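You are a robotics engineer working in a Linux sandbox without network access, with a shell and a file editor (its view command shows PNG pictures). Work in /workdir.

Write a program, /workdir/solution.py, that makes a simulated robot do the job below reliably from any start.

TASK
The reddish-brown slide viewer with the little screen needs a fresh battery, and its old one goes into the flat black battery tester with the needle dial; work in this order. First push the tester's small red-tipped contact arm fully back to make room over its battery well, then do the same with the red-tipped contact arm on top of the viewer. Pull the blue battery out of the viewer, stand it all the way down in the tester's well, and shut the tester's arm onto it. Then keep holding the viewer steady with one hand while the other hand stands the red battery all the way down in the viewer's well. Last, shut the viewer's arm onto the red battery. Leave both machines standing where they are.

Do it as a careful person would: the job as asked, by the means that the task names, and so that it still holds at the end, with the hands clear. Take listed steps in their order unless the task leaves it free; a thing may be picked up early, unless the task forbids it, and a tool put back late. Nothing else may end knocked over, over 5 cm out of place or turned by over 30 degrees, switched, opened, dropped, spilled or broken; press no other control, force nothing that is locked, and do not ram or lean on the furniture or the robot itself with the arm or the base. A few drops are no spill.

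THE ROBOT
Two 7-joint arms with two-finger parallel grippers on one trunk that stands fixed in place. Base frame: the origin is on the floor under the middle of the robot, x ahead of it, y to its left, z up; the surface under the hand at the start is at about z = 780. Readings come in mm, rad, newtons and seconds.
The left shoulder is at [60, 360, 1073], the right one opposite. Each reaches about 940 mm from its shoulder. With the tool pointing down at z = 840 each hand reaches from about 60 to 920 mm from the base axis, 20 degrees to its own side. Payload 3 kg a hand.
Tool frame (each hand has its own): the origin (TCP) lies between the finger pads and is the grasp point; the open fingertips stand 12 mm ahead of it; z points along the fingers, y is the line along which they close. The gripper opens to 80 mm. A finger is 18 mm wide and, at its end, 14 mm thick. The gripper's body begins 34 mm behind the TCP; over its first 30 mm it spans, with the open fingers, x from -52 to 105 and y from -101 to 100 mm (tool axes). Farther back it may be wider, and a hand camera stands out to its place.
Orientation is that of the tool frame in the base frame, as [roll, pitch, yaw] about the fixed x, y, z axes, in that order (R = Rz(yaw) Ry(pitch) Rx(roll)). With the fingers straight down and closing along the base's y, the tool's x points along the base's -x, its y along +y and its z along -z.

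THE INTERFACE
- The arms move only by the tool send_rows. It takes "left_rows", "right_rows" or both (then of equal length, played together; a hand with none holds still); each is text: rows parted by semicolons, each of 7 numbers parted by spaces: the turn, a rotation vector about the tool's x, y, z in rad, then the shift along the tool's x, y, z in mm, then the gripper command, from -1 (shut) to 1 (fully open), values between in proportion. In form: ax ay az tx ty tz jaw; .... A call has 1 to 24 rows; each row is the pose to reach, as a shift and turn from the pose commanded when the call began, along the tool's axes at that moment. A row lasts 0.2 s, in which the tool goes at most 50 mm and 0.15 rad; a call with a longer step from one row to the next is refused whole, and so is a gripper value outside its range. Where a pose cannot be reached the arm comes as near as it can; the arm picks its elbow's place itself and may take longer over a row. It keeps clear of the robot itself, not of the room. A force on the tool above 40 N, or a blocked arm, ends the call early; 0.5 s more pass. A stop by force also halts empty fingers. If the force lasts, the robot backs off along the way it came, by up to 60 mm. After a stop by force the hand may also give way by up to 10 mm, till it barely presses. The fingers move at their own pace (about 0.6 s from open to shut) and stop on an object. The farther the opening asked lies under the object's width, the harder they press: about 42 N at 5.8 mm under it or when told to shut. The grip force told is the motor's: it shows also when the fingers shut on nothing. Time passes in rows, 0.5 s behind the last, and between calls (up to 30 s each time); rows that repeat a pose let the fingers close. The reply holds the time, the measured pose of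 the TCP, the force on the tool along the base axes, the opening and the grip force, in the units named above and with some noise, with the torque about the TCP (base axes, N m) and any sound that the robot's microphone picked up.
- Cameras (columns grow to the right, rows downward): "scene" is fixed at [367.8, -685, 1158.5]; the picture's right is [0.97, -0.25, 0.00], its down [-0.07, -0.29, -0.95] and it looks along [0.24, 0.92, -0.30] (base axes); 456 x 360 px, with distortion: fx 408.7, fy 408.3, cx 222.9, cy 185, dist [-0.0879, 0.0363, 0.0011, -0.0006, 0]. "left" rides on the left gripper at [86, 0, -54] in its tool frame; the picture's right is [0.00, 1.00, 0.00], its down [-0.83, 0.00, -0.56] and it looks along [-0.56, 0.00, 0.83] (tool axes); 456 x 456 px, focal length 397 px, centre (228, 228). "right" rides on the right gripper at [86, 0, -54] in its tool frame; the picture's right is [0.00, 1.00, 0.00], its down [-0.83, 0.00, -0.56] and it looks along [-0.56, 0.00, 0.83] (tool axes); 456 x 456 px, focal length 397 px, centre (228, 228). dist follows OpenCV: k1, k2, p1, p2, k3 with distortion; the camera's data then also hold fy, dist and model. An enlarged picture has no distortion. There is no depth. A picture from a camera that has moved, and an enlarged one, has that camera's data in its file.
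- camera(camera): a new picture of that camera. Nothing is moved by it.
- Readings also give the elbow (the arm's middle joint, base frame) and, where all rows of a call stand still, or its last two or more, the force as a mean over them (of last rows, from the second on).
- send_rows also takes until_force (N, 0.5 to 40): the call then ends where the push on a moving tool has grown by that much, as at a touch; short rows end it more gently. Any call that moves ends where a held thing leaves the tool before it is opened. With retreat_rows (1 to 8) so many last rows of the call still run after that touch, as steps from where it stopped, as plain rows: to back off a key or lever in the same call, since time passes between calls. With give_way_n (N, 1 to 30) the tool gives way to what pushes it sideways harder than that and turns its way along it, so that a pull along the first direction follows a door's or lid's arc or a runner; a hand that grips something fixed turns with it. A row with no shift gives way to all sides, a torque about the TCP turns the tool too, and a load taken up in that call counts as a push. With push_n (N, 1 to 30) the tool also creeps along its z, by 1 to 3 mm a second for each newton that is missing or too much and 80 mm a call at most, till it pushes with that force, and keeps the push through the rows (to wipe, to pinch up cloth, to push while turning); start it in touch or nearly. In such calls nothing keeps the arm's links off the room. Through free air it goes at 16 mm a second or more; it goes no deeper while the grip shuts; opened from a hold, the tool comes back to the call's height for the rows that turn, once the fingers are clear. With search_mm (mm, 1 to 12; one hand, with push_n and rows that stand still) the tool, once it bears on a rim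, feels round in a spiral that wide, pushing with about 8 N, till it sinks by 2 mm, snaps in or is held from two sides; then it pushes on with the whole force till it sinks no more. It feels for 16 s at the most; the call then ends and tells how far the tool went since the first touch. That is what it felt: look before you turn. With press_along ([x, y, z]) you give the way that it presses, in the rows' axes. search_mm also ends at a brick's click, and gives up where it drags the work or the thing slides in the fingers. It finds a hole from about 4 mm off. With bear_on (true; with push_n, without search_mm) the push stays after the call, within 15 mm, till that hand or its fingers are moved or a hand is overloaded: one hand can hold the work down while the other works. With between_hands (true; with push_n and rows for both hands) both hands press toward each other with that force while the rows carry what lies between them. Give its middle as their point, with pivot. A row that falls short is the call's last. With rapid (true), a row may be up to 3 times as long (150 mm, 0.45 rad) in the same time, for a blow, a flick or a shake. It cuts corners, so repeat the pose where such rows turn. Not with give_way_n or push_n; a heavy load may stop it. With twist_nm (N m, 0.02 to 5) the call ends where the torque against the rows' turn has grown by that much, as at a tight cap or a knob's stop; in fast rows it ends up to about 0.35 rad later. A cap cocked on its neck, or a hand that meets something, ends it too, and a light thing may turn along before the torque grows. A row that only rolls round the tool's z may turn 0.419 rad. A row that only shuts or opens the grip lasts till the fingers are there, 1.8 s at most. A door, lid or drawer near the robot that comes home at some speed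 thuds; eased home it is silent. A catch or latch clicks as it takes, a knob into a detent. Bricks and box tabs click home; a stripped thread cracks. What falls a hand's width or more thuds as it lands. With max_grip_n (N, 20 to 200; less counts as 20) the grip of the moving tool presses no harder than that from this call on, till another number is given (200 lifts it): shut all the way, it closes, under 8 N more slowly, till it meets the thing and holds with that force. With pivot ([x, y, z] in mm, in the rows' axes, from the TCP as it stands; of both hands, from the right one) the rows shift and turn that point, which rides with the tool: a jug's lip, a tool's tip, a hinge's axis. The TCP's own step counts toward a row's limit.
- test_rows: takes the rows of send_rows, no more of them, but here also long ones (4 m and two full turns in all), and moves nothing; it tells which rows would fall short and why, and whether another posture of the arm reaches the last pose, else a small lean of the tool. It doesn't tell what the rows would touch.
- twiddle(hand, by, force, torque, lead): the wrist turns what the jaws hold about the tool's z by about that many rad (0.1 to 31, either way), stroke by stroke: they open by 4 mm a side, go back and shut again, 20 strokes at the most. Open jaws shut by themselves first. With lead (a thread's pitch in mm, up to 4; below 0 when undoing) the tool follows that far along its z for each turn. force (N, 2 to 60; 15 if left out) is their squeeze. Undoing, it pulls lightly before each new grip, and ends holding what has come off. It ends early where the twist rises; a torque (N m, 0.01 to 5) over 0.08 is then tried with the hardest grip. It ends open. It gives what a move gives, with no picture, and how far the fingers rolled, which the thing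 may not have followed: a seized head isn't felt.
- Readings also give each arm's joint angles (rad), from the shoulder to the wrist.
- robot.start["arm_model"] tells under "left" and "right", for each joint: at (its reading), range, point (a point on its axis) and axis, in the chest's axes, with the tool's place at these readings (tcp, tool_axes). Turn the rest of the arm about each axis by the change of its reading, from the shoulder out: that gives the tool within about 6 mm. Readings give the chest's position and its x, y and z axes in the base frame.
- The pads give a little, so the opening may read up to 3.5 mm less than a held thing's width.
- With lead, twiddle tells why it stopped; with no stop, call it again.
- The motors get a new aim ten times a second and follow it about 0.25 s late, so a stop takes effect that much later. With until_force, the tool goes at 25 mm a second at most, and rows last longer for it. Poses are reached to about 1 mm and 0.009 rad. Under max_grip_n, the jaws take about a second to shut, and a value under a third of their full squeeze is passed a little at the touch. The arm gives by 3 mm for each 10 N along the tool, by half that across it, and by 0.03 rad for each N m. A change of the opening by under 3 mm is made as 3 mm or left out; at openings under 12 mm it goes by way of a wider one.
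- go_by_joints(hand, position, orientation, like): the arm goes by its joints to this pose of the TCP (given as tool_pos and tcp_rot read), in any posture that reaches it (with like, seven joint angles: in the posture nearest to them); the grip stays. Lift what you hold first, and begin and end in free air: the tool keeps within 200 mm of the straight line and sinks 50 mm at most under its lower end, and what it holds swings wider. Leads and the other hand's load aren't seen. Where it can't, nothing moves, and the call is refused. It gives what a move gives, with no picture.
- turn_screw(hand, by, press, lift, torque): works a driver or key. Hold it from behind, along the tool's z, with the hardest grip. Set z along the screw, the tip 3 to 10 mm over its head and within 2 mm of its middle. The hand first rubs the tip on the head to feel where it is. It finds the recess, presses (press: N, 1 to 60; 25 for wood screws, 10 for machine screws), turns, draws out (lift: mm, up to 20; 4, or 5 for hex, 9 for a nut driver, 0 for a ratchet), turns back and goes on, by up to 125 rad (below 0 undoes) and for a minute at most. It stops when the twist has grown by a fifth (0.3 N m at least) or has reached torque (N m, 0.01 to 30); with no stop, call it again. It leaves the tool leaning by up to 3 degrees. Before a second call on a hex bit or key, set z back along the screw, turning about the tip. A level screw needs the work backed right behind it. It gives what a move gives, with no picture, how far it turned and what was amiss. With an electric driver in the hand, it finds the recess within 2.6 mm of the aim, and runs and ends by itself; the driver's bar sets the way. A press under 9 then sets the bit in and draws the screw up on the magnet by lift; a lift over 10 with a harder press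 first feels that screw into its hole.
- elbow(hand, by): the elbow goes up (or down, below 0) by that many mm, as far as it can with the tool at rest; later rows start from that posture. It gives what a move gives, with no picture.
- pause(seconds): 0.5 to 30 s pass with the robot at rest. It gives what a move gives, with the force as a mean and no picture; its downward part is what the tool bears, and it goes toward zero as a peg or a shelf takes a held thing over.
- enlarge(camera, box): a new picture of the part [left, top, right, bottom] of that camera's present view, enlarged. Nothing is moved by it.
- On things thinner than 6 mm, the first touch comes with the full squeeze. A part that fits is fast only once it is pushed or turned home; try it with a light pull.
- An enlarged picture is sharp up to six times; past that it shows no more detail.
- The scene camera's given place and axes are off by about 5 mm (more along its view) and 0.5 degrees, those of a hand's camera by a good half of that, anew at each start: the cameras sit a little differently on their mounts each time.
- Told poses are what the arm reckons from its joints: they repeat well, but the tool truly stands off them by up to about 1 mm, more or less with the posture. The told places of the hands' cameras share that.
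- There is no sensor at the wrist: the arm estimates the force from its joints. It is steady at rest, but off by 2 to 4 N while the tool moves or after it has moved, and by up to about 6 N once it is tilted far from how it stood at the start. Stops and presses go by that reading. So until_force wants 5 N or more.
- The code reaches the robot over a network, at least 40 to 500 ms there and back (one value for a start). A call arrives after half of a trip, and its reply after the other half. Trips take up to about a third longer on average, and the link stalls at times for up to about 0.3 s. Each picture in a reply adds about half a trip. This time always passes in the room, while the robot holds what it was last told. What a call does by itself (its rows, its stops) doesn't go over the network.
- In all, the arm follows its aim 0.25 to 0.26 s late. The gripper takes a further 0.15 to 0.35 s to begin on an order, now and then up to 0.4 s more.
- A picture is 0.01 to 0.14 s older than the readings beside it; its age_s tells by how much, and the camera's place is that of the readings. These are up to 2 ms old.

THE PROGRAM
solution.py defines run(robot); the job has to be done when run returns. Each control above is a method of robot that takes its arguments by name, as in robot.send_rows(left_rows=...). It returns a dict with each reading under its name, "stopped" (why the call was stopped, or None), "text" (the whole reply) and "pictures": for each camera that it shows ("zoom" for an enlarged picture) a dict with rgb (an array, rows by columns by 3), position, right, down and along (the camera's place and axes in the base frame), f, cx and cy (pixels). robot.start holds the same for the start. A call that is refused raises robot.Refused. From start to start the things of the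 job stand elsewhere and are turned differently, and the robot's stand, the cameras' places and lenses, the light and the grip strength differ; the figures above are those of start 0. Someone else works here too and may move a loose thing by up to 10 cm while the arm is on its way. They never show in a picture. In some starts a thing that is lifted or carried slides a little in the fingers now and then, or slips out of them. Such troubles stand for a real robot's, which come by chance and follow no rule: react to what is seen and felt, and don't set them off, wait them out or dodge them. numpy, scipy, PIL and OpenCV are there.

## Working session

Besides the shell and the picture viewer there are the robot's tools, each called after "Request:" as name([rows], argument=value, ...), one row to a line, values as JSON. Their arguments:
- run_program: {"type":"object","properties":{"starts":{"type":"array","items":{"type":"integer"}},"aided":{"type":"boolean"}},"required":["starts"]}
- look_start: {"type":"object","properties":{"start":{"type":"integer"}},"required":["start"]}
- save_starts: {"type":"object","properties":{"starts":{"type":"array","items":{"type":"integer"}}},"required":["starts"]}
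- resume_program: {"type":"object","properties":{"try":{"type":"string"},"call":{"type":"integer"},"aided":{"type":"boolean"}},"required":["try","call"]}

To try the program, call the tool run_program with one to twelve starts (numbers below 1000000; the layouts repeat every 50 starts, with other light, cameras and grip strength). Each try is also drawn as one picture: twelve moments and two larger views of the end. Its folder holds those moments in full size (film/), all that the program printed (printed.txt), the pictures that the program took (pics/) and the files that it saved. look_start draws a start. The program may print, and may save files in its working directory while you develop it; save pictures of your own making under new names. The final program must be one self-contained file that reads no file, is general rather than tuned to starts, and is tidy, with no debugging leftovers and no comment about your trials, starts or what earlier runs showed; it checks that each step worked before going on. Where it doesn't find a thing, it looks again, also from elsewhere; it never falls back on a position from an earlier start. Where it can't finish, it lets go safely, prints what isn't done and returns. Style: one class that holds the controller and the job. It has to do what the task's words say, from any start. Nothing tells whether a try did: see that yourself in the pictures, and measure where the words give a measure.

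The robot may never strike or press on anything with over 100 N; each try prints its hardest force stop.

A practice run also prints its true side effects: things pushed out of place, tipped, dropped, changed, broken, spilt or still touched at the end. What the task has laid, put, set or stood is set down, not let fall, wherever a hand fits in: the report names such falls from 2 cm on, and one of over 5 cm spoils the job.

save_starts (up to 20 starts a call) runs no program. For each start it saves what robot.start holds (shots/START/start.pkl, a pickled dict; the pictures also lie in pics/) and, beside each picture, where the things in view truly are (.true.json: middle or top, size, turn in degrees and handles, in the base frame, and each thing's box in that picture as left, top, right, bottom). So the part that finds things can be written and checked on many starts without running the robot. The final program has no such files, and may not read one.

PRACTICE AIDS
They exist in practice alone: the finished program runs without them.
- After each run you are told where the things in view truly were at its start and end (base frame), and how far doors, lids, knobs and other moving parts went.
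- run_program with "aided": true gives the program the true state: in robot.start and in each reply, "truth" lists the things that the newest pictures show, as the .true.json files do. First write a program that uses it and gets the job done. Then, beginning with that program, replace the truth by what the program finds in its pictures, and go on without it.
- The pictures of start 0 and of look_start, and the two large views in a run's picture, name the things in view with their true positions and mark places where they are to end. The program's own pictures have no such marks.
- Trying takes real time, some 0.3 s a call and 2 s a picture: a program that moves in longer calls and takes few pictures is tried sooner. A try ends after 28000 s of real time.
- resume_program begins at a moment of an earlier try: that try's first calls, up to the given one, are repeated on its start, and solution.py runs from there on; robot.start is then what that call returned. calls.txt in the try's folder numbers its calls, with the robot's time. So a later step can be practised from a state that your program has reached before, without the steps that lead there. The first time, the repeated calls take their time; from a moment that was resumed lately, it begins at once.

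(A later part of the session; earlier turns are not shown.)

View /tmp/a.png

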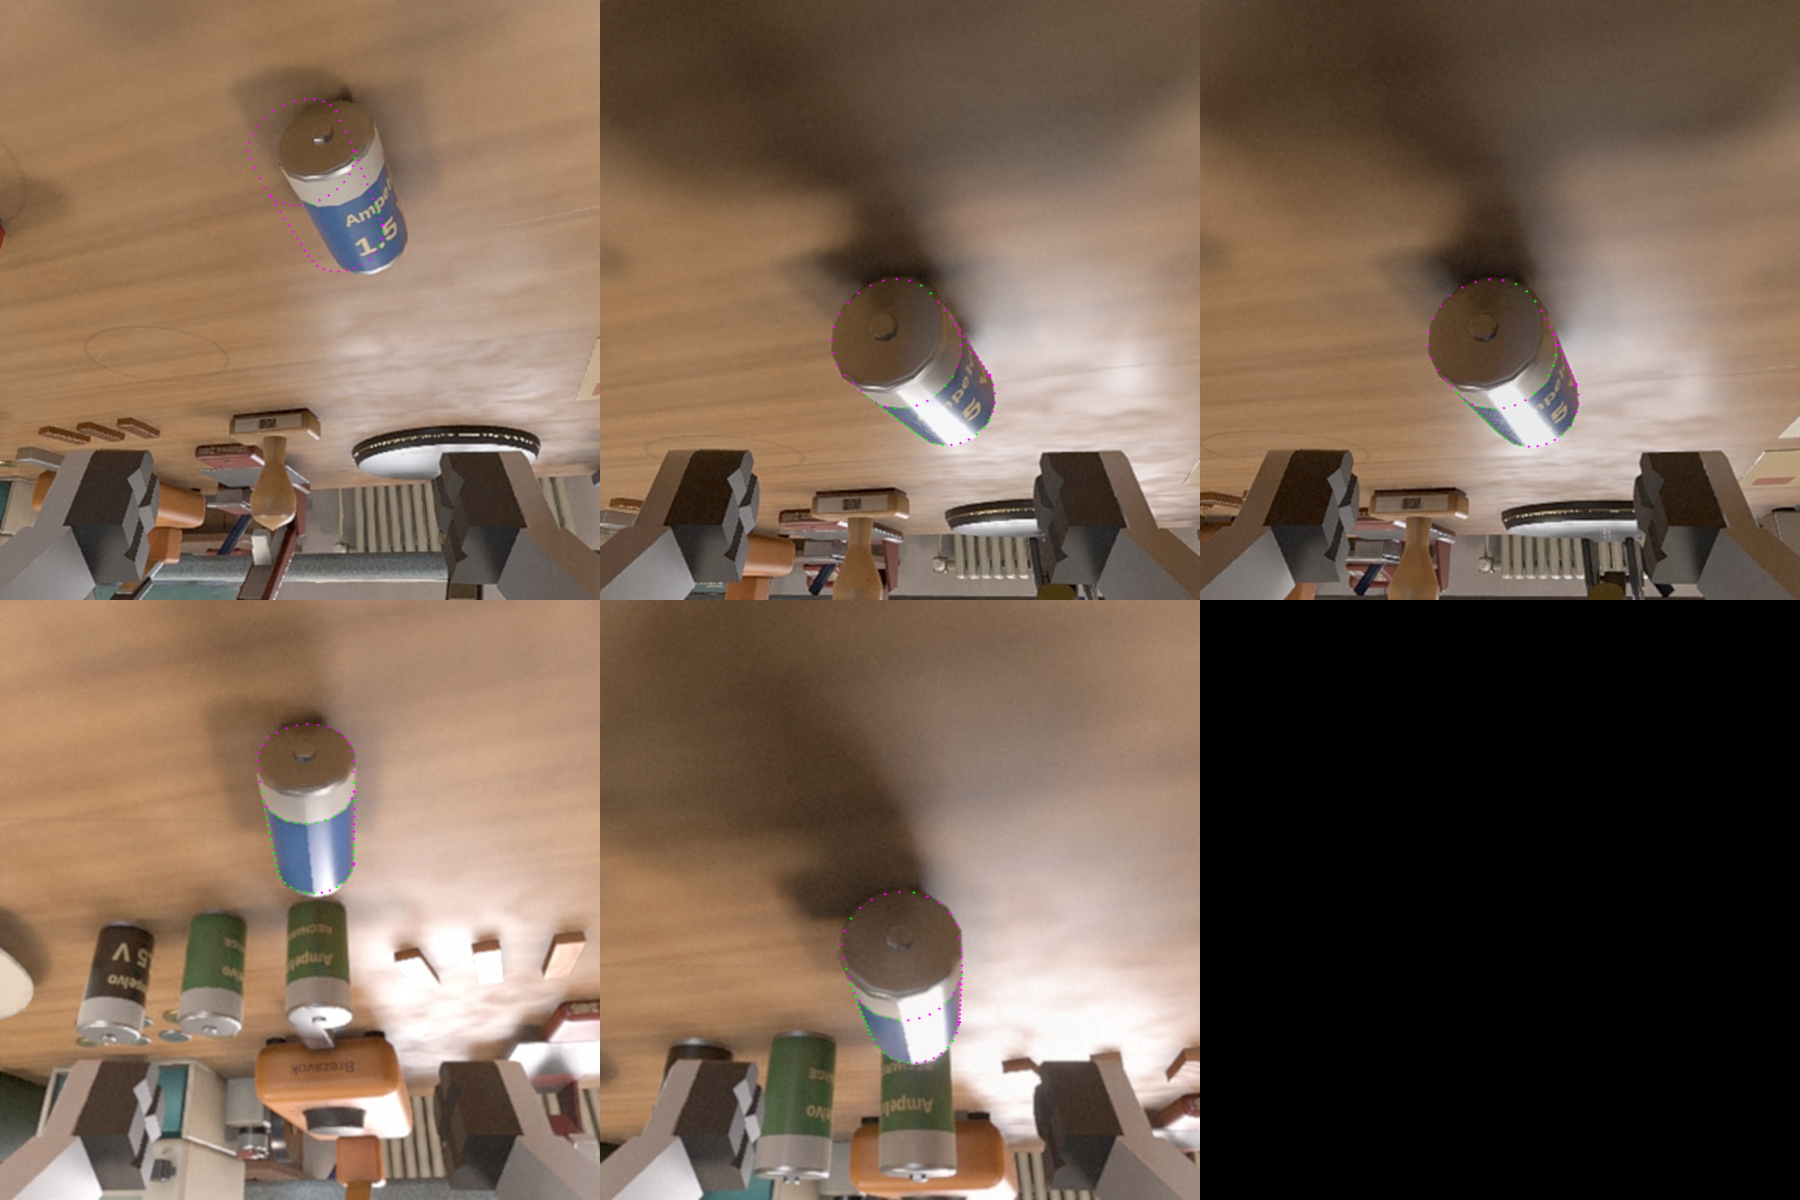

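```bash
cd /workdir; ls; ls src dev | head -100; wc -l src/*.py; cat mk.sh
```

```text
__pycache__
dev
lay.py
mk.sh
mont.py
pics
runs
shots
solution.py
src
src_v1
src_v10
src_v11
src_v12
src_v2
src_v3
src_v4
src_v5
src_v6
src_v7
src_v8
src_v9_before
start0
dev:
01_left_load2.pkl
01_right_load2.pkl
02_left_load2.pkl
02_right_load2.pkl
03_left_load2.pkl
03_right_load2.pkl
04_right_load2.pkl
05_right_load2.pkl
aid.py
cl46.py
creep.py
dbg1.py
drop.py
drop2.py
ends.pkl
ends.py
ends2.pkl
ends2.py
ends3.py
ends4.py
evalplan.py
ex1.py
ex2.py
ex3.py
ex4.py
ex5.py
ex6.py
fake.py
holdtrace.py
ik0.py
kin.py
layouts.py
lib.py
log.txt
look46.py
look52.py
meas.py
mkresume.py
mock.py
mock_carry.py
mock_dbg.py
mounts.pkl
plan0.py
probe.py
rel.py
relief0.py
replay.py
res615.py
sheet.py
sheet2.py
showpk.py
solution_028.py
solution_032.py
solution_037.py
solution_039clean.py
solution_041.py
solution_048.py
summ.py
t_371.py
t_517.py
t_517b.py
t_744.py
t_744b.py
t_744c.py
t_all.py
t_arm.py
t_cal.py
t_cal2.py
t_cells.py
t_dim.py
t_dim2.py
t_ends.py
t_ends2.py
t_ends3.py
t_ends4.py
t_ends5.py
t_ends6.py
t_ends7.py
t_ends8.py
t_ends9.py
t_fig.py
t_fig2.py
t_flip.py
t_hue.py
t_hue2.py
t_inwell.py
t_last.py
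t_last2.py
t_load.py
t_load2.py
t_low.py
t_mach.py
t_mach_show.py
t_margin.py
t_marks.py
t_marks2.py
t_recal.py
t_red.py
t_rel.py
  232 src/00_head.py
  163 src/10_kin.py
  184 src/20_plan.py
  178 src/30_move.py
  274 src/40_see.py
  135 src/50_look.py
  218 src/60_job.py
    4 src/90_run.py
 1388 total
#!/bin/bash
cd /workdir; cat src/*.py "$@" > solution.py; python3 -m py_compile solution.py
```

```bash
cd /workdir; cat src/60_job.py
```

```text
    # ---------------------------------------------------------------- the job

    def engage(self, name, ways_for, gap, steady=True):
        """Bring a hand to the start of one of the ways, with the other one holding the machine steady, or None."""
        if not (steady and self.still_held()):
            self.let_go()
        way, hold = self.pair_up(name, ways_for) if steady else (next(iter(cheapest(ways_for(2))), None), None)
        if hold is not self.holding:
            self.let_go()
        if way and self.carried[way["hand"]] and hold is not self.holding:
            self.take_up(way)
            if not self.carrier():
                return None
        if way and (hold is self.holding or self.hold(hold)):
            if not self.carried[way["hand"]]:
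                self.set_jaw(way["hand"], gap)
            if np.linalg.norm(self.joints(way["hand"]) - way["joints"]) < 0.05 or self.take_up(way):
                return way
        self.let_go()
        return None

    def swing(self, name, opening):
        """Push the machine's contact arm fully back, or shut it onto the battery, harder with each attempt."""
        presses = 0
        for _ in range(8):
            way = self.engage(name, lambda effort: self.ways_to_swing(name, opening, effort), 0)
            if not (way and self.check_machine(self.view(way["hand"]), name)):
                continue
            hand, (origin, axes) = way["hand"], self.frame(name)
            path = origin + (self.opening_path if opening else self.shutting_path)(name, axes.T @ way["turn"]) @ axes.T
            onward = axes @ (arm_axes(ARM_OPEN)[2] if opening else -UP)
            depth, force = (1 + 2 * presses, 8) if opening else (8 + 3 * presses, 14 + 7 * presses)
            if self.follow(hand, path[1:-1], step=[30, 6] + [9] * 8):
                self.follow(hand, [path[-1] + depth * onward], step=2, until_force=force)
                presses = min(presses + 1, 2)
            back = self.aim[hand][0] - 10 * onward
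            self.follow(hand, [back, back + (20 if opening else 40) * UP - 25 * way["turn"][:, 2]], step=[10, 30])
            self.angle[name] = ARM_OPEN if opening else ARM_SHUT
            self.check_arm(hand, name)
            if (self.is_open if opening else self.is_shut)(name):
                self.angle[name] = ARM_OPEN if opening else ARM_SHUT
                return
        raise RuntimeError(f"the {name}'s contact arm would not {'open' if opening else 'shut'}")

    def grasp(self, hand, pose, height):
        """Close the fingers on the battery at a pose and lift it to a height."""
        self.set_jaw(hand, 0)
        (tcp, turn), width = self.tool(hand), self.state[hand + "_gripper_width"]
        if width > 1.5 * CELL_RADIUS:
            squared = np.array([1, 0, 1] if width < 3 * CELL_RADIUS else [0, 1, 0]) * (cell_ends(pose)[1] @ turn)
            axis = squared / np.linalg.norm(squared)
            self.carried[hand] = ((pose[:3] - tcp) @ turn * [1, 0, 1] - axis * CELL_LENGTH / 2, axis)
        if not self.rise(hand, height):
            self.rise(hand, height)

    def release(self, hand, gap, height):
        self.carried[hand] = None
        self.set_jaw(hand, gap)
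        self.rise(hand, height)

    def pull(self, source, name):
        """Take the battery out of one machine's well, with a grip that suits the named machine too."""
        onward = self.ways_at_well(name, 2)
        way = self.engage(source, lambda effort: favour(self.ways_at_well(source, effort), onward), CELL_GAP)
        if way and self.check_machine(self.view(way["hand"]), source):
            hand, foot = way["hand"], self.frame(source)[0] + FLOOR[source] * UP
            place = foot - grip_offset(way["turn"])
            self.follow(hand, [place + 70 * UP, place + 30 * UP], step=25)
            if self.follow(hand, [place], step=5, until_force=10):
                self.grasp(hand, cell_pose(foot, UP), way["path"][0, 2])
            else:
                self.rise(hand, way["path"][0, 2])
            self.loaded[source] = None

    def pick(self, colour, name):
        """Take up a loose battery, with a grip that suits the named machine, watching it on the way down."""
        self.let_go()
        pose, ways = self.loose[colour], self.ways_to_pick(colour, 1) or self.ways_to_pick(colour, 4)
        if not ways or self.crowding(pose[:3], 45):
            self.measure_clutter(pose[:2])
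            ways = self.ways_to_pick(colour, 4) or ways
        if pose[4] < 1:
            goal, _ = self.pair_up(name, lambda effort: favour(self.ways_at_well(name, effort), ways))
            ways = favour(ways, [goal] if goal else [])
        if not ways:
            self.loose.pop(colour)
            return
        way = cheapest(ways)[0]
        hand, height = way["hand"], way["path"][0, 2]
        self.set_jaw(hand, way["gap"])
        if not self.take_up(way):
            return
        for above in (32, 0) if lies(pose) else (32, 0, 0):
            fit = self.sight_loose(self.view(hand), colour, self.loose[colour])
            if not trusted(fit, 20, 0.4):
                self.loose.pop(colour)
                break
            self.loose[colour], moved = fit["pose"], fit["pose"] - pose
            if np.linalg.norm(moved[:3]) > 12 or np.abs(moved[3:]).max() > 0.15:
                break
            place = way["path"][-1] + moved[:3] + above * UP
            self.follow(hand, [place], step=5, until_force=10)
            if np.linalg.norm(self.tool(hand)[0] - place) > 5:
                break
        else:
            return self.grasp(hand, self.loose.pop(colour), height)
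        self.rise(hand, height)

    def set_down(self, hand, colour):
        """Put the carried battery on a free patch of the table."""
        self.let_go()
        for _ in range(5):
            way = next(iter(self.ways_to_set_down(hand)), None) if self.carried[hand] else None
            if not (way and self.take_up(way) and self.carried[hand]):
                continue
            if way["tilt"] or self.check_load(self.view(hand), colour, 0.12):
                (place, turn), (foot, axis) = self.aim[hand], self.carried[hand]
                pose, rest = cell_pose(place + turn @ foot, turn @ axis), TABLE + rest_height(way["tilt"])
                self.follow(hand, place + np.outer(rest - pose[2] + [8, -7], UP), step=[5, 2], until_force=7)
                self.loose[colour] = np.r_[pose[:2], rest, pose[3], way["tilt"]]
                return self.release(hand, self.state[hand + "_gripper_width"] + 22, place[2])

    def lower(self, hand, colour, name):
        """Stand the carried battery all the way down in the well beneath it and let go; on the rim, try aside."""
        height, depth = self.aim[hand][0][2], TOP[name] - FLOOR[name]

        def seat():
            origin, axes = self.frame(name)
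            foot, axis = self.carried[hand]
            return origin + axes @ nudge + (FLOOR[name] + 10) * UP - self.aim[hand][1] @ (foot + 10 * axis)

        for nudge in NUDGES:
            view = self.view(hand)
            if not (self.check_machine(view, name) and self.check_load(view, colour)):
                return False
            place = seat()
            above = self.follow(hand, place + np.outer([78, depth + 6], UP), step=5, until_force=8)
            if above and self.check_load(self.view(hand), colour) and (name == "tester" or self.still_held()):
                if np.linalg.norm(seat() - place) > 1.2:
                    place = seat()
                self.follow(hand, place + np.outer([depth + 4, depth - 4, 4, -8], UP), step=[3, 2, 5, 2], until_force=7)
                if self.carried[hand] and self.tool(hand)[0][2] < place[2] + 6:
                    self.release(hand, CELL_GAP, height)
                    return True
            self.rise(hand, height)
            if not above or name == "viewer" and not self.still_held():
                return False
        return False

    def insert(self, hand, colour, name):
        """Stand the carried battery in the machine's well; if that fails, on the table, to be gripped afresh."""
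        for _ in range(4):
            if not self.carried[hand]:
                return False
            way = self.engage(name, lambda effort: self.ways_at_well(name, effort), 0, name == "viewer")
            if way and self.lower(hand, colour, name):
                view, self.loaded[name] = self.view(hand), colour
                if not (self.check_machine(view, name) and self.in_well(view, colour, name)):
                    self.loaded[name] = None
                    self.find_cell(colour)
                return self.loaded[name] == colour
        self.set_down(hand, colour)
        if not self.carrier():
            self.check_arm(hand, name)
            if not self.is_open(name):
                self.swing(name, True)
        return False

    def bring(self, colour, name):
        """Get a battery from wherever it is into the machine's well."""
        for _ in range(30):
            source = next((source for source in self.loaded if self.loaded[source] == colour), None)
            if self.carrier():
                if self.insert(self.carrier(), colour, name):
                    return
            elif source:
                self.pull(source, name)
            elif colour in self.loose:
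                self.pick(colour, name)
                self.clutter = None
            else:
                self.find_cell(colour)
        raise RuntimeError(f"the {colour} battery would not go into the {name}")

    def survey(self):
        self.find_machines("viewer", "tester")
        self.back = self.machine["tester"][0] + BEHIND_TESTER
        self.find_cell("red")
        for hand in HANDS:
            self.calibrate(hand)
        for _ in range(3):
            hand = self.face("viewer", 0)
            if hand and self.check_machine(self.view(hand), "viewer"):
                break

    def stand_clear(self, colour):
        """Put down what is still carried and take both hands away."""
        self.let_go()
        if self.carrier():
            self.set_down(self.carrier(), colour)
        for hand in sorted(HANDS, key=lambda hand: -self.tool(hand)[0][2]):
            self.park(hand)

    def work(self):
        steps = [("find the machines and the red battery", self.survey),
                 ("push the tester's contact arm back", lambda: self.swing("tester", True)),
                 ("push the viewer's contact arm back", lambda: self.swing("viewer", True)),
                 ("move the blue battery into the tester", lambda: self.bring("blue", "tester")),
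                 ("shut the tester's contact arm", lambda: self.swing("tester", False)),
                 ("stand the red battery in the viewer", lambda: self.bring("red", "viewer")),
                 ("shut the viewer's contact arm", lambda: self.swing("viewer", False))]
        try:
            while steps:
                steps[0][1]()
                steps.pop(0)
        except (RuntimeError, self.robot.Refused) as trouble:
            print(f"Stopped: {trouble}. Not done: {'; '.join(words for words, _ in steps)}.")
        self.stand_clear("red" if self.loaded["tester"] else "blue")
```

```bash
cd /workdir; cat src/00_head.py src/40_see.py
```

```text
"""Move a slide viewer's old battery into a battery tester and give the viewer a fresh one.

Lengths are in mm, angles in rad. Each machine has a frame of its own: the origin is on the table
under the middle of its well, X runs along the hinge of its contact arm, away from its body, and Y
points to the post that carries the arm.
"""
import cv2
import numpy as np
from scipy.ndimage import gaussian_filter1d
from scipy.spatial import cKDTree
from scipy.spatial.transform import Rotation

UP = np.array([0.0, 0.0, 1.0])
HANDS = ("left", "right")
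OTHER = {"left": "right", "right": "left"}
SIDE = {"left": 1, "right": -1}
TABLE = 780.0
# The back of the table, where other things stand, begins so far behind the tester, and not before so far ahead.
BEHIND_TESTER, NEAREST_BACK = 185.0, 770.0

# The machines in their own frames: boxes round body and control, heights of the top and of the well's floor.
BODY = {"tester": ((-105, -45, 0), (25, 35, 40)), "viewer": ((-105, -60, 0), (23, 25, 75))}
CONTROL = {"tester": ((-83, -39, 40), (-41, -11, 52)), "viewer": ((-20, -88, 16), (20, -60, 56))}
TOP = {"tester": 40.0, "viewer": 75.0}
FLOOR = {"tester": 15.0, "viewer": 45.0}

# The contact arms; places on them are given in the axes of arm_axes, from the hinge.
POST_Y = 20.4
ARM_SHUT, ARM_OPEN = np.radians(1.8), np.radians(100)
TIP_NEAR, TIP_FAR = 28.0, 41.5
TIP_CORNERS = np.array([(x, y, z) for x in (-8, 8) for y in (28, 41) for z in (-0.4, 3.8)])
ARM_SURFACE = np.array([(x, y, 5) for x in range(-8, 9) for y in np.linspace(TIP_NEAR, TIP_FAR, 14)]
                       + [(x, y, 2) for x in (-5, 0, 5) for y in range(8, 28, 3)])

# The batteries; heights count from the foot.
CELL_RADIUS, CELL_LENGTH = 13.0, 50.0
LABEL_FOOT, LABEL_HEAD, CAP = 1.55, 35.6, 47.3
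LABEL_RADIUS, CAP_RADIUS = 12.8, 12.2

# The hands, and how they take a battery: grips are (lean, spin) as in attitude.
FINGER_END = np.array([(x, y, 12.0) for x in (-9, 9) for y in (-14, 14)])
CAMERA_PLACE, CAMERA_TILT = np.array([86.0, 0.0, -54.0]), 0.598
HOLD_FORCE = 16.0
CELL_GAP = 38.0
GRIP_HEIGHT = 45.5
GRIPS = np.array([(lean, spin) for lean in (0.03, 0.15, 0.3, 0.45, 0.6) for spin in (np.pi, 0)])
# Grips from which a battery that stands on its head can be laid down.
TIPPING_GRIPS = np.array([(0.68, 0), (1.12, np.pi)])
# For a lying battery: ranges of (skew, lean, half turns of spin, height on it, cost), and how many to draw from each.
LYING_GRIPS = [((-0.5, 0.86, 1, 43, 0), (0.5, 0.92, 1, 43, 0), 100),
               ((-0.5, 0.4, 0, 40, 12), (0.5, 0.5, 0, 40, 12), 100),
               ((-1.6, -0.9, 0, 25, 50), (1.6, 0.9, 1, 25, 50), 600)]
NUDGES = [(0, 0, 0), (0, 1.3, 0), (0, -1.3, 0), (1.3, 0, 0), (-1.3, 0, 0), (0, 2.6, 0), (0, -2.6, 0)]

# A tint weighs the red, green and blue of a picture; marks are rectangles a little above a machine's top.
BRIGHT, SILVER = np.full(3, 1 / 3), np.array([-0.7, 0, 1])
TINT = {"red": np.array([1.0, -1, 0]), "blue": np.array([-1.0, 0, 1])}
VIVID = {"red": 0.45, "blue": 0.25}
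PAINT = {"tester": -BRIGHT, "viewer": np.array([1.0, -2, 1])}
WELL_MARKS = [((-14.5, -14.5), (14.5, 14.5), 0, -BRIGHT), ((-9.1, -21.3), (9.1, -15), 0.35, BRIGHT)]
MARKS = {"tester": WELL_MARKS + [((-96.7, -5.7), (-26.8, 28.4), 0.3, BRIGHT),
                                 ((-89.5, 19.4), (-33.8, 24.8), 0.3, -BRIGHT)],
         "viewer": WELL_MARKS + [((-91, -3.3), (-35.9, 3.3), 0, -BRIGHT)]}
GRID = 2.5
UNSEEN = dict(shown=0, share=0.0)
# Ranges of bearings in a machine's frame from which its contact arm is looked at.
ALL_ROUND = (0, 2 * np.pi)
ARM_SECTORS = [ALL_ROUND, (-0.6, 0.6), (2.5, 3.7), (-2.5, -0.6), (0.6, 2.5), ALL_ROUND]
# Places (camera, x, y) from above which the whole table is searched.
LOOKOUTS = [("right", 590, -190), ("left", 590, 140), ("right", 440, -330), ("left", 440, 260), ("right", 450, -30),
            ("right", 700, -300), ("left", 700, 30), ("right", 540, -500), ("left", 600, 400)]


def about_z(angle):
    return Rotation.from_euler("z", angle).as_matrix()


def attitude(heading, lean, spin):
    """Tool axes, fingers down, wrist leaning toward heading; spin 0 puts the camera on that side."""
    angles = np.stack(np.broadcast_arrays(heading, np.pi + lean, np.pi + spin), -1)
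    return Rotation.from_euler("ZYZ", angles.reshape(-1, 3)).as_matrix().reshape(angles.shape[:-1] + (3, 3))


def combinations(*values):
    """Every combination of the given values, one a row."""
    return np.stack(np.meshgrid(*values, indexing="ij"), -1).reshape(-1, len(values))


def grip_offset(turns):
    """From the TCP to the foot of a standing battery held by its head; a leaning hand stands back a little."""
    forward = turns[..., 2] * [1, 1, 0]
    return 8 * forward - GRIP_HEIGHT * UP


def from_above(places):
    """For each place a path that comes straight down on it."""
    return places[:, None] + np.outer([85, 40, 0], UP)


def hinge(name):
    return np.array([0.0, POST_Y, FLOOR[name] + CELL_LENGTH])


def arm_axes(angle):
    """Rows: along the hinge, along the contact arm, and the way it opens (machine frame)."""
    return np.array([[1, 0, 0], [0, -np.cos(angle), np.sin(angle)], [0, np.sin(angle), np.cos(angle)]])


def ball_gaps(centres, radii, others, other_radii):
    """Least gap between each set of balls in centres (..., n, 3) and all the other balls."""
    middle = others.reshape(-1, 3).mean(0)
    a, b = (centres - middle).astype("f4"), (others.reshape(-1, 3) - middle).astype("f4")
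    squares = a.reshape(-1, 3) @ (-2 * b.T)
    squares += (b * b).sum(1)
    squares += (a * a).sum(-1).reshape(-1, 1)
    spans = np.sqrt(np.maximum(squares, 0, out=squares), out=squares)
    spans -= np.resize(other_radii, len(b)).astype("f4")
    return (spans.min(1).reshape(a.shape[:-1]) - radii).min(-1)


def cheapest(ways):
    return sorted(ways, key=lambda way: way["cost"])


def favour(ways, others):
    """The ways, of which those are made dear that share their hand and grip with none of the others."""
    shared = {(way["hand"], *way["grip"]) for way in others}
    return [dict(way, cost=way["cost"] + 40 * ((way["hand"], *way["grip"]) not in shared)) for way in ways]


def divided(corners, counts):
    """Points that divide each side of a line through the corners into so many parts."""
    sides = [np.linspace(a, b, count, endpoint=False) for a, b, count in zip(corners, corners[1:], counts)]
    return np.vstack(sides + [corners[-1]])


def strokes(corners, tint, spacing=None):
    """A line through the corners as strokes (start, end, tint); the tint is stronger on their left."""
    if spacing:
        corners = divided(corners, np.ceil(np.linalg.norm(np.diff(corners, axis=0), axis=1) / spacing).astype(int))
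    return np.stack([corners[:-1], corners[1:], np.tile(tint, (len(corners) - 1, 1))], 1)


def placed(figure, origin, axes):
    return np.concatenate([origin + figure[:, :2] @ axes.T, figure[:, 2:]], 1)


def top_figure(name, spacing):
    """The outlines of the marks on a machine's top, in its own frame."""
    return np.vstack([strokes([(a, b, z), (c, b, z), (c, d, z), (a, d, z), (a, b, z)] + TOP[name] * UP, tint, spacing)
                      for (a, b), (c, d), z, tint in MARKS[name]])


def cell_axes(pose):
    """A battery's pose is (x, y, z of its middle, heading, tilt); the third of these axes points to its head."""
    return Rotation.from_euler("ZY", pose[3:]).as_matrix()


def cell_pose(foot, axis):
    return np.r_[foot + axis * CELL_LENGTH / 2, np.arctan2(axis[1], axis[0]), np.arccos(np.clip(axis[2], -1, 1))]


def cell_ends(pose):
    """A battery's foot and the direction to its head."""
    axis = cell_axes(pose)[:, 2]
    return pose[:3] - axis * CELL_LENGTH / 2, axis


def lies(pose):
    return abs(np.cos(pose[4])) < 0.5


def upended(pose):
    return np.r_[pose[:3], pose[3] + np.pi, np.pi - pose[4]]


def rest_height(tilt):
    """How high a battery's middle is above what it rests on."""
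    return CELL_RADIUS * np.abs(np.sin(tilt)) + CELL_LENGTH / 2 * np.abs(np.cos(tilt))


def cell_figure(colour, pose, eye):
    """The outlines of a battery's label, silver head and, where that shows, silver base as seen from eye."""
    axes, foot = cell_axes(pose), cell_ends(pose)[0]
    x, y, z = (eye - foot) @ axes
    half = np.arccos(min(CELL_RADIUS / np.hypot(x, y), 0.99))
    far = 2 * np.pi - half if z > CAP else -half

    def line(corners, counts, tint):
        angle, height = divided(corners, counts).T
        angle, radius = angle + np.arctan2(y, x), np.interp(height, (LABEL_HEAD, CAP), (LABEL_RADIUS, CAP_RADIUS))
        return strokes(np.c_[radius * np.cos(angle), radius * np.sin(angle), height], tint)

    label = [(-half, LABEL_FOOT), (half, LABEL_FOOT), (half, LABEL_HEAD), (-half, LABEL_HEAD), (-half, LABEL_FOOT)]
    head = [(half, LABEL_HEAD), (half, CAP), (far, CAP), (far, LABEL_HEAD)]
    base = [(2 * np.pi - half if z < 0 else half, 0), (half, 0)]
    lines = [line(label, (14, 10, 14, 10), TINT[colour]), line(head, (3, 14, 3), SILVER), line(base, (14,), SILVER)]
    return placed(np.vstack(lines), foot, axes)


def sample(image, pixels):
    maps = pixels.reshape(-1, pixels.shape[-2], 2).astype("f4")
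    colours = cv2.remap(image, maps, None, cv2.INTER_LINEAR, borderMode=cv2.BORDER_REPLICATE)
    return colours.reshape(pixels.shape[:-1] + (3,))


def across(ends):
    """Middles of strokes in a picture, and the directions to their left."""
    way = ends[..., 1, :] - ends[..., 0, :]
    return ends.mean(-2), way[..., ::-1] * [1, -1] / (np.linalg.norm(way, axis=-1, keepdims=True) + 1e-9)


def solve(misfits, trust, values, prior, spread, tolerance):
    """Robust least squares: values within about spread of prior at which the misfits, in pixels, vanish."""
    for _ in range(5):
        now = misfits(values)
        slopes = np.stack([(misfits(values + 1e-3 * step) - now) * 1e3 for step in np.diag(spread)])
        weighted = slopes * trust / (1 + (now / tolerance) ** 2) ** 2
        pull = weighted @ now + (values - prior) / np.maximum(spread, 1e-6)
        values = values - spread * np.linalg.solve(weighted @ slopes.T + np.eye(len(values)), pull)
    return values


def trusted(fit, shown, share=0.55):
    return fit["shown"] >= shown and fit["share"] >= share


def best_fit(fits, enough=35):
    """The fit with the greatest share; one of which less than enough shows counts for less."""
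    return max(fits, key=lambda fit: fit["share"] * min(fit["shown"], enough), default=UNSEEN)


    # ---------------------------------------------------------------- seeing

    def view(self, hand):
        """A picture of the hand's camera, with the camera's told place and the arms that may be in its way."""
        picture = self.robot.camera(camera=hand)["pictures"][hand]
        rgb, place = picture["rgb"].astype("f4"), np.array(picture["position"])
        balls = [self.balls(side, self.joints(side)[None], self.state[side + "_gripper_width"]) for side in HANDS]
        centres, radii = np.vstack([b[0][0] for b in balls]), np.hstack([b[1] for b in balls])
        apart = (np.linalg.norm(centres - place, axis=1) > radii) & (radii > 5)
        return dict(hand=hand, rgb=rgb, logs=np.log(rgb + 10), place=place, centres=centres[apart], radii=radii[apart],
                    boxes=self.hand_boxes("left") + self.hand_boxes("right"),
                    axes=np.stack([picture[key] for key in ("right", "down", "along")], 1),
                    f=picture["f"], middle=np.array([picture["cx"], picture["cy"]]) - 0.5)

    def eye(self, view, mount=None):
        """The camera's place and axes, corrected by how it sits on its mount."""
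        mount = self.mount[view["hand"]] if mount is None else mount
        return view["place"] + view["axes"] @ mount[:3], view["axes"] @ Rotation.from_rotvec(mount[3:]).as_matrix()

    def pixels(self, view, points, mount=None):
        place, axes = self.eye(view, mount)
        local = (points - place) @ axes
        return view["middle"] + view["f"] * local[..., :2] / np.maximum(local[..., 2:], 1)

    def in_sight(self, view, points, own):
        """Which points lie in the picture with nothing before them; own names the boxes that they belong to."""
        rays = self.eye(view)[0] - points
        clear = (np.abs(self.pixels(view, points) - view["middle"]) < view["middle"] - 5).all(1)
        for owner, part, origin, axes, low, high in view["boxes"] + self.boxes():
            if not own(owner, part):
                bounds = (np.array([low, high])[:, None] - (points - origin) @ axes) / (rays @ axes + 1e-9)
                clear &= np.minimum(bounds.max(0).min(1), 1) < np.maximum(bounds.min(0).max(1), 0.01)
        offsets = view["centres"] - points[:, None]
        nearest = np.clip(offsets @ rays[..., None] / (rays * rays).sum(1)[:, None, None], 0, 1) * rays[:, None]
        return clear & (np.linalg.norm(offsets - nearest, axis=2) > 0.9 * view["radii"]).all(1)

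    def scan(self, view, figure, guesses, shifts, width):
        """The guesses, best first, each shifted so that its figure lies on edges to within width mm."""
        width = max(1.2, width * view["f"] / np.linalg.norm(guesses[0][:3] - view["place"]))
        soft, scores = cv2.GaussianBlur(view["logs"], (0, 0), 0.6 * width), []
        for guess in guesses:
            lines = figure(guess)
            middles, lefts = across(self.pixels(view, lines[:, :2] + shifts[:, None, None]))
            rise = sample(soft, middles + width * lefts) - sample(soft, middles - width * lefts)
            scores.append(np.tanh((rise * lines[:, 2]).sum(-1) / 0.5).mean(1))
        order = np.argsort(-np.max(scores, 1))
        return [np.r_[guesses[i][:3] + shifts[scores[i].argmax()], guesses[i][3:]] for i in order]

    def match(self, view, lines, reach):
        """For each stroke the nearest clear edge within reach pixels: its pixel, normal, trust and greatest trust."""
        ends = self.pixels(view, lines[:, :2])
        middles, lefts = across(ends)
        steps = np.arange(-reach - 2, reach + 2.1, 0.5)
        rgb = sum(sample(view["rgb"], (k * ends[:, :1] + (1 - k) * ends[:, 1:]) + steps[:, None] * lefts[:, None])
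                  for k in (0.25, 0.5, 0.75)) / 3
        signal = (rgb / (rgb.mean(1, keepdims=True) + 10) * lines[:, None, 2]).sum(-1)
        rise = 6 * gaussian_filter1d(signal, 1.8, order=1, mode="nearest")
        before, at, after = rise[:, :-2], rise[:, 1:-1], rise[:, 2:]
        merit = np.tanh(at / 0.3) * ((at >= before) & (at > after)) * np.exp(-(steps[1:-1] / reach) ** 2 / 2)
        rows, best = np.arange(len(lines)), merit.argmax(1)
        before, at, after = before[rows, best], at[rows, best], after[rows, best]
        offsets = steps[best + 1] + np.clip(0.25 * (after - before) / (2 * at - before - after + 1e-9), -0.5, 0.5)
        worth = np.clip(np.linalg.norm(ends[:, 1] - ends[:, 0], axis=1) / 2.5, 0, 1)
        trust = worth * np.clip((at - 0.08) / 0.15, 0, 1) * (merit.max(1) > 0)
        return middles + offsets[:, None] * lefts, lefts, trust, worth

    def refine(self, view, figure, pose, prior, spread, own):
        """Fit a figure to the picture's edges. Gives its pose, how much of it shows and the share that fits."""
        shown = self.in_sight(view, figure(pose)[:, :2].mean(1), own)
        if not shown.any():
            return dict(UNSEEN, pose=pose)
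        scale = view["f"] / np.linalg.norm(pose[:3] - view["place"])

        def misfits(pose, mount=None):
            return ((self.pixels(view, figure(pose)[shown, :2].mean(1), mount) - targets) * lefts).sum(1)

        for reach in (2.0 + 1.5 * scale, 2.0 + 0.5 * scale, 2.0):
            targets, lefts, trust, worth = self.match(view, figure(pose)[shown], round(reach))
            pose = solve(misfits, trust, pose, prior, np.array(spread, float), reach / 2)
        good = trust * (np.abs(misfits(pose)) < 0.7 + 0.15 * scale)
        return dict(pose=pose, shown=worth.sum(), share=good.sum() / max(worth.sum(), 1),
                    misfits=misfits, trust=good, mask=shown)

    def sight_machine(self, view, name, near, slack=0.6):
        """Fit the marks on a machine's top to the picture, near a pose; at_well counts the well's fitting strokes."""
        coarse, fine = top_figure(name, 6), top_figure(name, 3)
        guesses = near + np.outer(np.linspace(-0.1, 0.1, 7), [0, 0, 0, 1])
        stride = 1.35 + slack / 4
        pose = self.scan(view, lambda pose: placed(coarse, pose[:3], about_z(pose[3])), guesses,
                         stride * combinations(range(-6, 7), range(-6, 7), [0]), 0.85 * stride)[0]
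        known, self.machine = self.machine, dict(self.machine, **{name: pose})
        fit = self.refine(view, lambda pose: placed(fine, pose[:3], about_z(pose[3])), pose,
                          np.r_[near[:2], TABLE, near[3]], (4, 4, slack, 0.06),
                          lambda owner, part: (owner, part) == (name, "body"))
        self.machine = known
        return dict(fit, at_well=fit["shown"] and fit["trust"] @ (fine[fit["mask"], 0, 0] > -20))

    def level(self, view, height):
        """A grid over the table at some height, the picture's colours there, and which of them it shows."""
        xs, ys = self.back + np.arange(-470, 130, GRID), np.arange(-600, 520, GRID)
        grid = combinations(xs, ys, [TABLE + height]).reshape(len(xs), len(ys), 3)
        pixels = self.pixels(view, grid)
        inside = (np.abs(pixels - view["middle"]) < view["middle"]).all(-1)
        return grid, sample(view["logs"], pixels), inside

    def seek_machine(self, view, name):
        """The best fit of a machine anywhere in the picture and turned any way."""
        grid, logs, inside = self.level(view, TOP[name])
        if not inside.any():
            return UNSEEN
        logs = (logs - np.median(logs[inside], axis=0)) * inside[..., None]
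        slopes = np.array(np.gradient(cv2.GaussianBlur(logs.mean(-1), (0, 0), 0.8)), "f4")
        slopes /= np.hypot(*slopes) + 0.08
        middle, yaws, scores = np.array([-35, -22, TOP[name]]), np.radians(np.arange(-180, 180, 4)), []
        marks = placed(top_figure(name, 2), -middle, np.eye(3))
        for yaw in yaws:
            lines = placed(marks, 0, about_z(yaw))
            middles, rights = across(lines[:, :2, :2] / GRID)
            kernel = np.zeros((71, 71, 2), "f4")
            np.add.at(kernel, tuple(np.rint(middles + 35).astype(int).T), -rights * lines[:, 2, :1])
            scores.append(sum(cv2.filter2D(slopes[k], -1, kernel[..., k]) for k in (0, 1)))
        scores, fits = np.array(scores) * (cv2.GaussianBlur(logs @ PAINT[name], (0, 0), 2) > 0.25), []
        for _ in range(4):
            turn, row, column = np.unravel_index(scores.argmax(), scores.shape)
            scores[:, max(row - 4, 0):row + 5, max(column - 4, 0):column + 5] = -np.inf
            pose = np.r_[grid[row, column] - about_z(yaws[turn]) @ middle, yaws[turn]]
            fits.append(self.sight_machine(view, name, pose, 4))
        return best_fit((fit for fit in fits if fit["at_well"] > 8), 40)

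    def fit_mount(self, hand, name, fits):
        """Find how the camera sits on its mount from fits of one machine in pictures from all round."""
        def misfits(values):
            return np.concatenate([fit["misfits"](np.r_[values[:2], TABLE, values[2]], values[3:]) for fit in fits])

        prior = np.r_[fits[0]["pose"][[0, 1, 3]], np.zeros(6)]
        values, spread = prior, np.array([10, 10, 0.1, 3, 3, 4, 0.006, 0.006, 0.006])
        for tolerance in (50, 3, 1):
            values = solve(misfits, np.concatenate([fit["trust"] for fit in fits]), values, prior, spread, tolerance)
        self.machine[name], self.mount[hand] = np.r_[values[:2], TABLE, values[2]], values[3:]

    def sight_arm(self, view, name):
        """Fit the red tip of a machine's contact arm to the picture; the pose's last value is the arm's angle."""
        origin, axes = self.frame(name)

        def corners(pose):
            return pose[:3] + TIP_CORNERS @ arm_axes(pose[3]) @ axes.T

        def outline(pose):
            hull = cv2.convexHull(self.pixels(view, corners(pose)).astype("f4"), clockwise=True, returnPoints=False)
            return np.append(hull, hull[0])

        guesses = [np.r_[origin + axes @ hinge(name), angle] for angle in np.radians(np.arange(-2, 104, 1.5))]
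        pose = self.scan(view, lambda pose: strokes(corners(pose)[outline(pose)], TINT["red"], 2), guesses,
                         np.zeros((1, 3)), 0.7)[0]
        lines = strokes(TIP_CORNERS[outline(pose)], TINT["red"], 2)
        fit = self.refine(view, lambda pose: placed(lines, pose[:3], axes @ arm_axes(pose[3]).T), pose, pose,
                          (0.1, 0.1, 0.1, 0.1), lambda owner, part: (owner, part) == (name, "arm"))
        tips = self.pixels(view, np.array([corners(fit["pose"] + [0, 0, 0, turn]).mean(0) for turn in (0, 0.05)]))
        return dict(fit, telling=np.linalg.norm(tips[1] - tips[0]))

    def sight_cell(self, view, colour, guesses, shifts, spread, owner=None, tries=1):
        """Fit a battery to the picture, starting from the likeliest of the guesses and shifts."""
        eye = self.eye(view)[0]

        def figure(pose):
            return cell_figure(colour, pose, eye)

        def own(whose, part):
            return part == "cell" and whose in (colour, owner)

        poses = self.scan(view, figure, guesses, shifts, 1.2)[:tries]
        return best_fit(self.refine(view, figure, pose, pose, spread, own) for pose in poses)

    def near_side(self, view, pose, heights):
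        """The logs of the picture's colours at some heights on the side of a battery that faces the camera."""
        foot, axis = cell_ends(pose)
        near = np.cross(axis, np.cross(self.eye(view)[0] - foot, axis))
        points = foot + CELL_RADIUS * near / np.linalg.norm(near) + np.outer(heights, axis)
        return sample(view["logs"], self.pixels(view, points))

    def sight_loose(self, view, colour, near):
        """Fit a battery that stands or lies close to a pose, either way round; its silver head helps to tell which."""
        def merit(fit):
            silver = np.median(self.near_side(view, fit["pose"], range(37, 47)) @ SILVER)
            return fit["share"] * min(fit["shown"] / 35, 1) + 0.22 * silver

        steps, lying = np.arange(-15, 15.1, 1.5), lies(near)
        swivels = np.outer(np.linspace(-0.3, 0.3, 7) if lying else [0], [0, 0, 0, 1, 0])
        return max((self.sight_cell(view, colour, pose + swivels, combinations(steps, steps, [0]),
                                    (4, 4, 0.5, 0.1 * lying, 0), tries=2) for pose in (near, upended(near))), key=merit)

    def sight_in_well(self, view, colour, name):
        steps = np.arange(-2, 2.1, 1)
        return self.sight_cell(view, colour, [cell_pose(self.frame(name)[0] + FLOOR[name] * UP, UP)],
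                               combinations(steps, steps, [0]), (1, 1, 0.5, 0, 0), name)

    def sight_load(self, view, colour):
        """Fit the battery in the camera's own hand, unless seen end-on; it may have slid, turned or be upside down."""
        tcp, turn = self.tool(view["hand"])
        foot, axis = np.array(self.carried[view["hand"]]) @ turn.T
        if np.linalg.norm(np.cross(self.eye(view)[0] - tcp - foot, axis)) < 2.2 * CELL_RADIUS:
            return UNSEEN
        ahead = np.cross(turn[:, 1], UP)
        heading, tilt, guesses = np.arctan2(ahead[1], ahead[0]), np.arctan2(axis @ ahead, axis[2]), []
        for angle in np.linspace(-0.5, 0.5, 21):
            middle = Rotation.from_rotvec(angle * turn[:, 1]).apply(foot + axis * CELL_LENGTH / 2)
            guesses.append(np.r_[tcp + middle, heading, tilt + angle])
        steps, axes = np.arange(-2, 2.1, 1), [ahead, UP, turn[:, 1]]
        shifts = combinations(steps, steps, steps) @ axes
        kept = self.sight_cell(view, colour, guesses[10:11], shifts, (1, 1, 1, 0, 0.001), view["hand"])
        shifts = combinations(np.arange(-9, 9.1, 1.2), np.arange(-12, 6.1, 1.5), steps[1:-1]) @ axes
        slid, turned = (self.sight_cell(view, colour, poses, shifts, (3, 3, 3, 0, 0.1), view["hand"], tries=8)
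                        for poses in (guesses, [upended(guesses[10])]))
        if turned["share"] > max(kept["share"], slid["share"]) + 0.15:
            return turned
        return slid if (slid["share"] - kept["share"]) * slid["shown"] > 6 else kept

    def support(self, place):
        """The height above the table of what lies beneath a place."""
        for name in self.machine:
            origin, axes = self.frame(name)
            local = ((place - origin) @ axes)[:2]
            if (local > BODY[name][0][:2]).all() and (local < BODY[name][1][:2]).all():
                return TOP[name]
        return 0.0

    def patches(self, view, tint, height, count):
        """The places at some height where small patches stand out most by a tint."""
        grid, logs, inside = self.level(view, height)
        raised = cv2.morphologyEx(cv2.GaussianBlur(logs @ tint, (0, 0), 1), cv2.MORPH_TOPHAT, np.ones((19, 19)))
        amount, spots = cv2.GaussianBlur(np.clip(raised - 0.1, 0, 0.5), (0, 0), 2.5) * inside, []
        while amount.max() > 0.04 and len(spots) < count:
            spots.append(grid.reshape(-1, 3)[amount.argmax()])
            amount[np.linalg.norm(grid - spots[-1], axis=-1) < 28] = 0
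        return spots

    def has_colour(self, view, colour, pose):
        """Whether the near side of a battery's label has no other colour, and far more of this than its silver top."""
        foot, axis = cell_ends(pose)
        label, channel = self.near_side(view, pose, range(8, 34, 2)), TINT[colour].argmax()
        top = sample(view["logs"], self.pixels(view, foot[None] + GRIP_HEIGHT * axis * (axis[2] > -0.5)))
        leads = label[:, channel] - np.delete(label, channel, 1).max(1)
        return np.percentile(leads, 70) > -0.1 and np.percentile((label - top) @ TINT[colour], 70) > VIVID[colour]

    def seek_cell(self, view, colour):
        """The best fit of a battery that stands or lies anywhere on the table or on a machine."""
        eye, fits = self.eye(view)[0], []
        shifts = combinations(range(-15, 16, 2), range(-15, 16, 2), [0])
        labels, caps = self.patches(view, TINT[colour], 18, 8), self.patches(view, SILVER, CAP, 8)
        for number, spot in enumerate(labels + caps):
            for height in (0, *TOP.values()):
                x, y, z = spot + (eye - spot) * height / (eye - spot)[2]
                if self.support(np.array([x, y, z])) == height:
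                    standing = [np.array([x, y, TABLE + height + CELL_LENGTH / 2, 0, tilt]) for tilt in (0, np.pi)]
                    lying = [np.array([x, y, TABLE + height + CELL_RADIUS, heading, np.pi / 2])
                             for heading in np.radians(np.arange(0, 360, 12))]
                    fits += [self.sight_cell(view, colour, guesses, shifts, (4, 4, 1.5, turn, 0))
                             for guesses, turn in ((standing, 0), (lying, 0.1))[:1 + (number < len(labels))]]
        return best_fit(fit for fit in fits if self.has_colour(view, colour, fit["pose"]))

    def sight_clutter(self, far, near, middle):
        """Points that fill the other things round a place, from two pictures taken one behind the other."""
        span = np.arange(-300, 300, GRID / 2)
        grid = combinations(middle[0] - span, middle[1] + span, [TABLE]).reshape(len(span), -1, 3).swapaxes(0, 1)
        pair = [cv2.GaussianBlur(sample(view["logs"], self.pixels(view, grid)), (0, 0), 0.8) for view in (far, near)]
        matcher = cv2.StereoSGBM_create(-4, 32, 5, 600, 4000, 1, 15, 10, speckleWindowSize=60, speckleRange=2)
        shifts = matcher.compute(*(cv2.convertScaleAbs(logs, alpha=70, beta=-150) for logs in pair)) / 16 * GRID / 2
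        shares = shifts / (shifts + np.linalg.norm(far["place"] - near["place"]))
        tops = (grid + shares[..., None] * (self.eye(far)[0] - grid))[::3, ::3].reshape(-1, 3)
        tops = tops[self.room_gaps(tops[:, None], np.zeros(1), lambda owner, part: owner == "table") > 10]
        points = (tops[:, None] - np.outer(np.arange(0, 100, 6), UP)).reshape(-1, 3)
        heights = points[:, 2] - TABLE
        return points[(heights > 13) & (heights < self.crowding(points, 20))]
```

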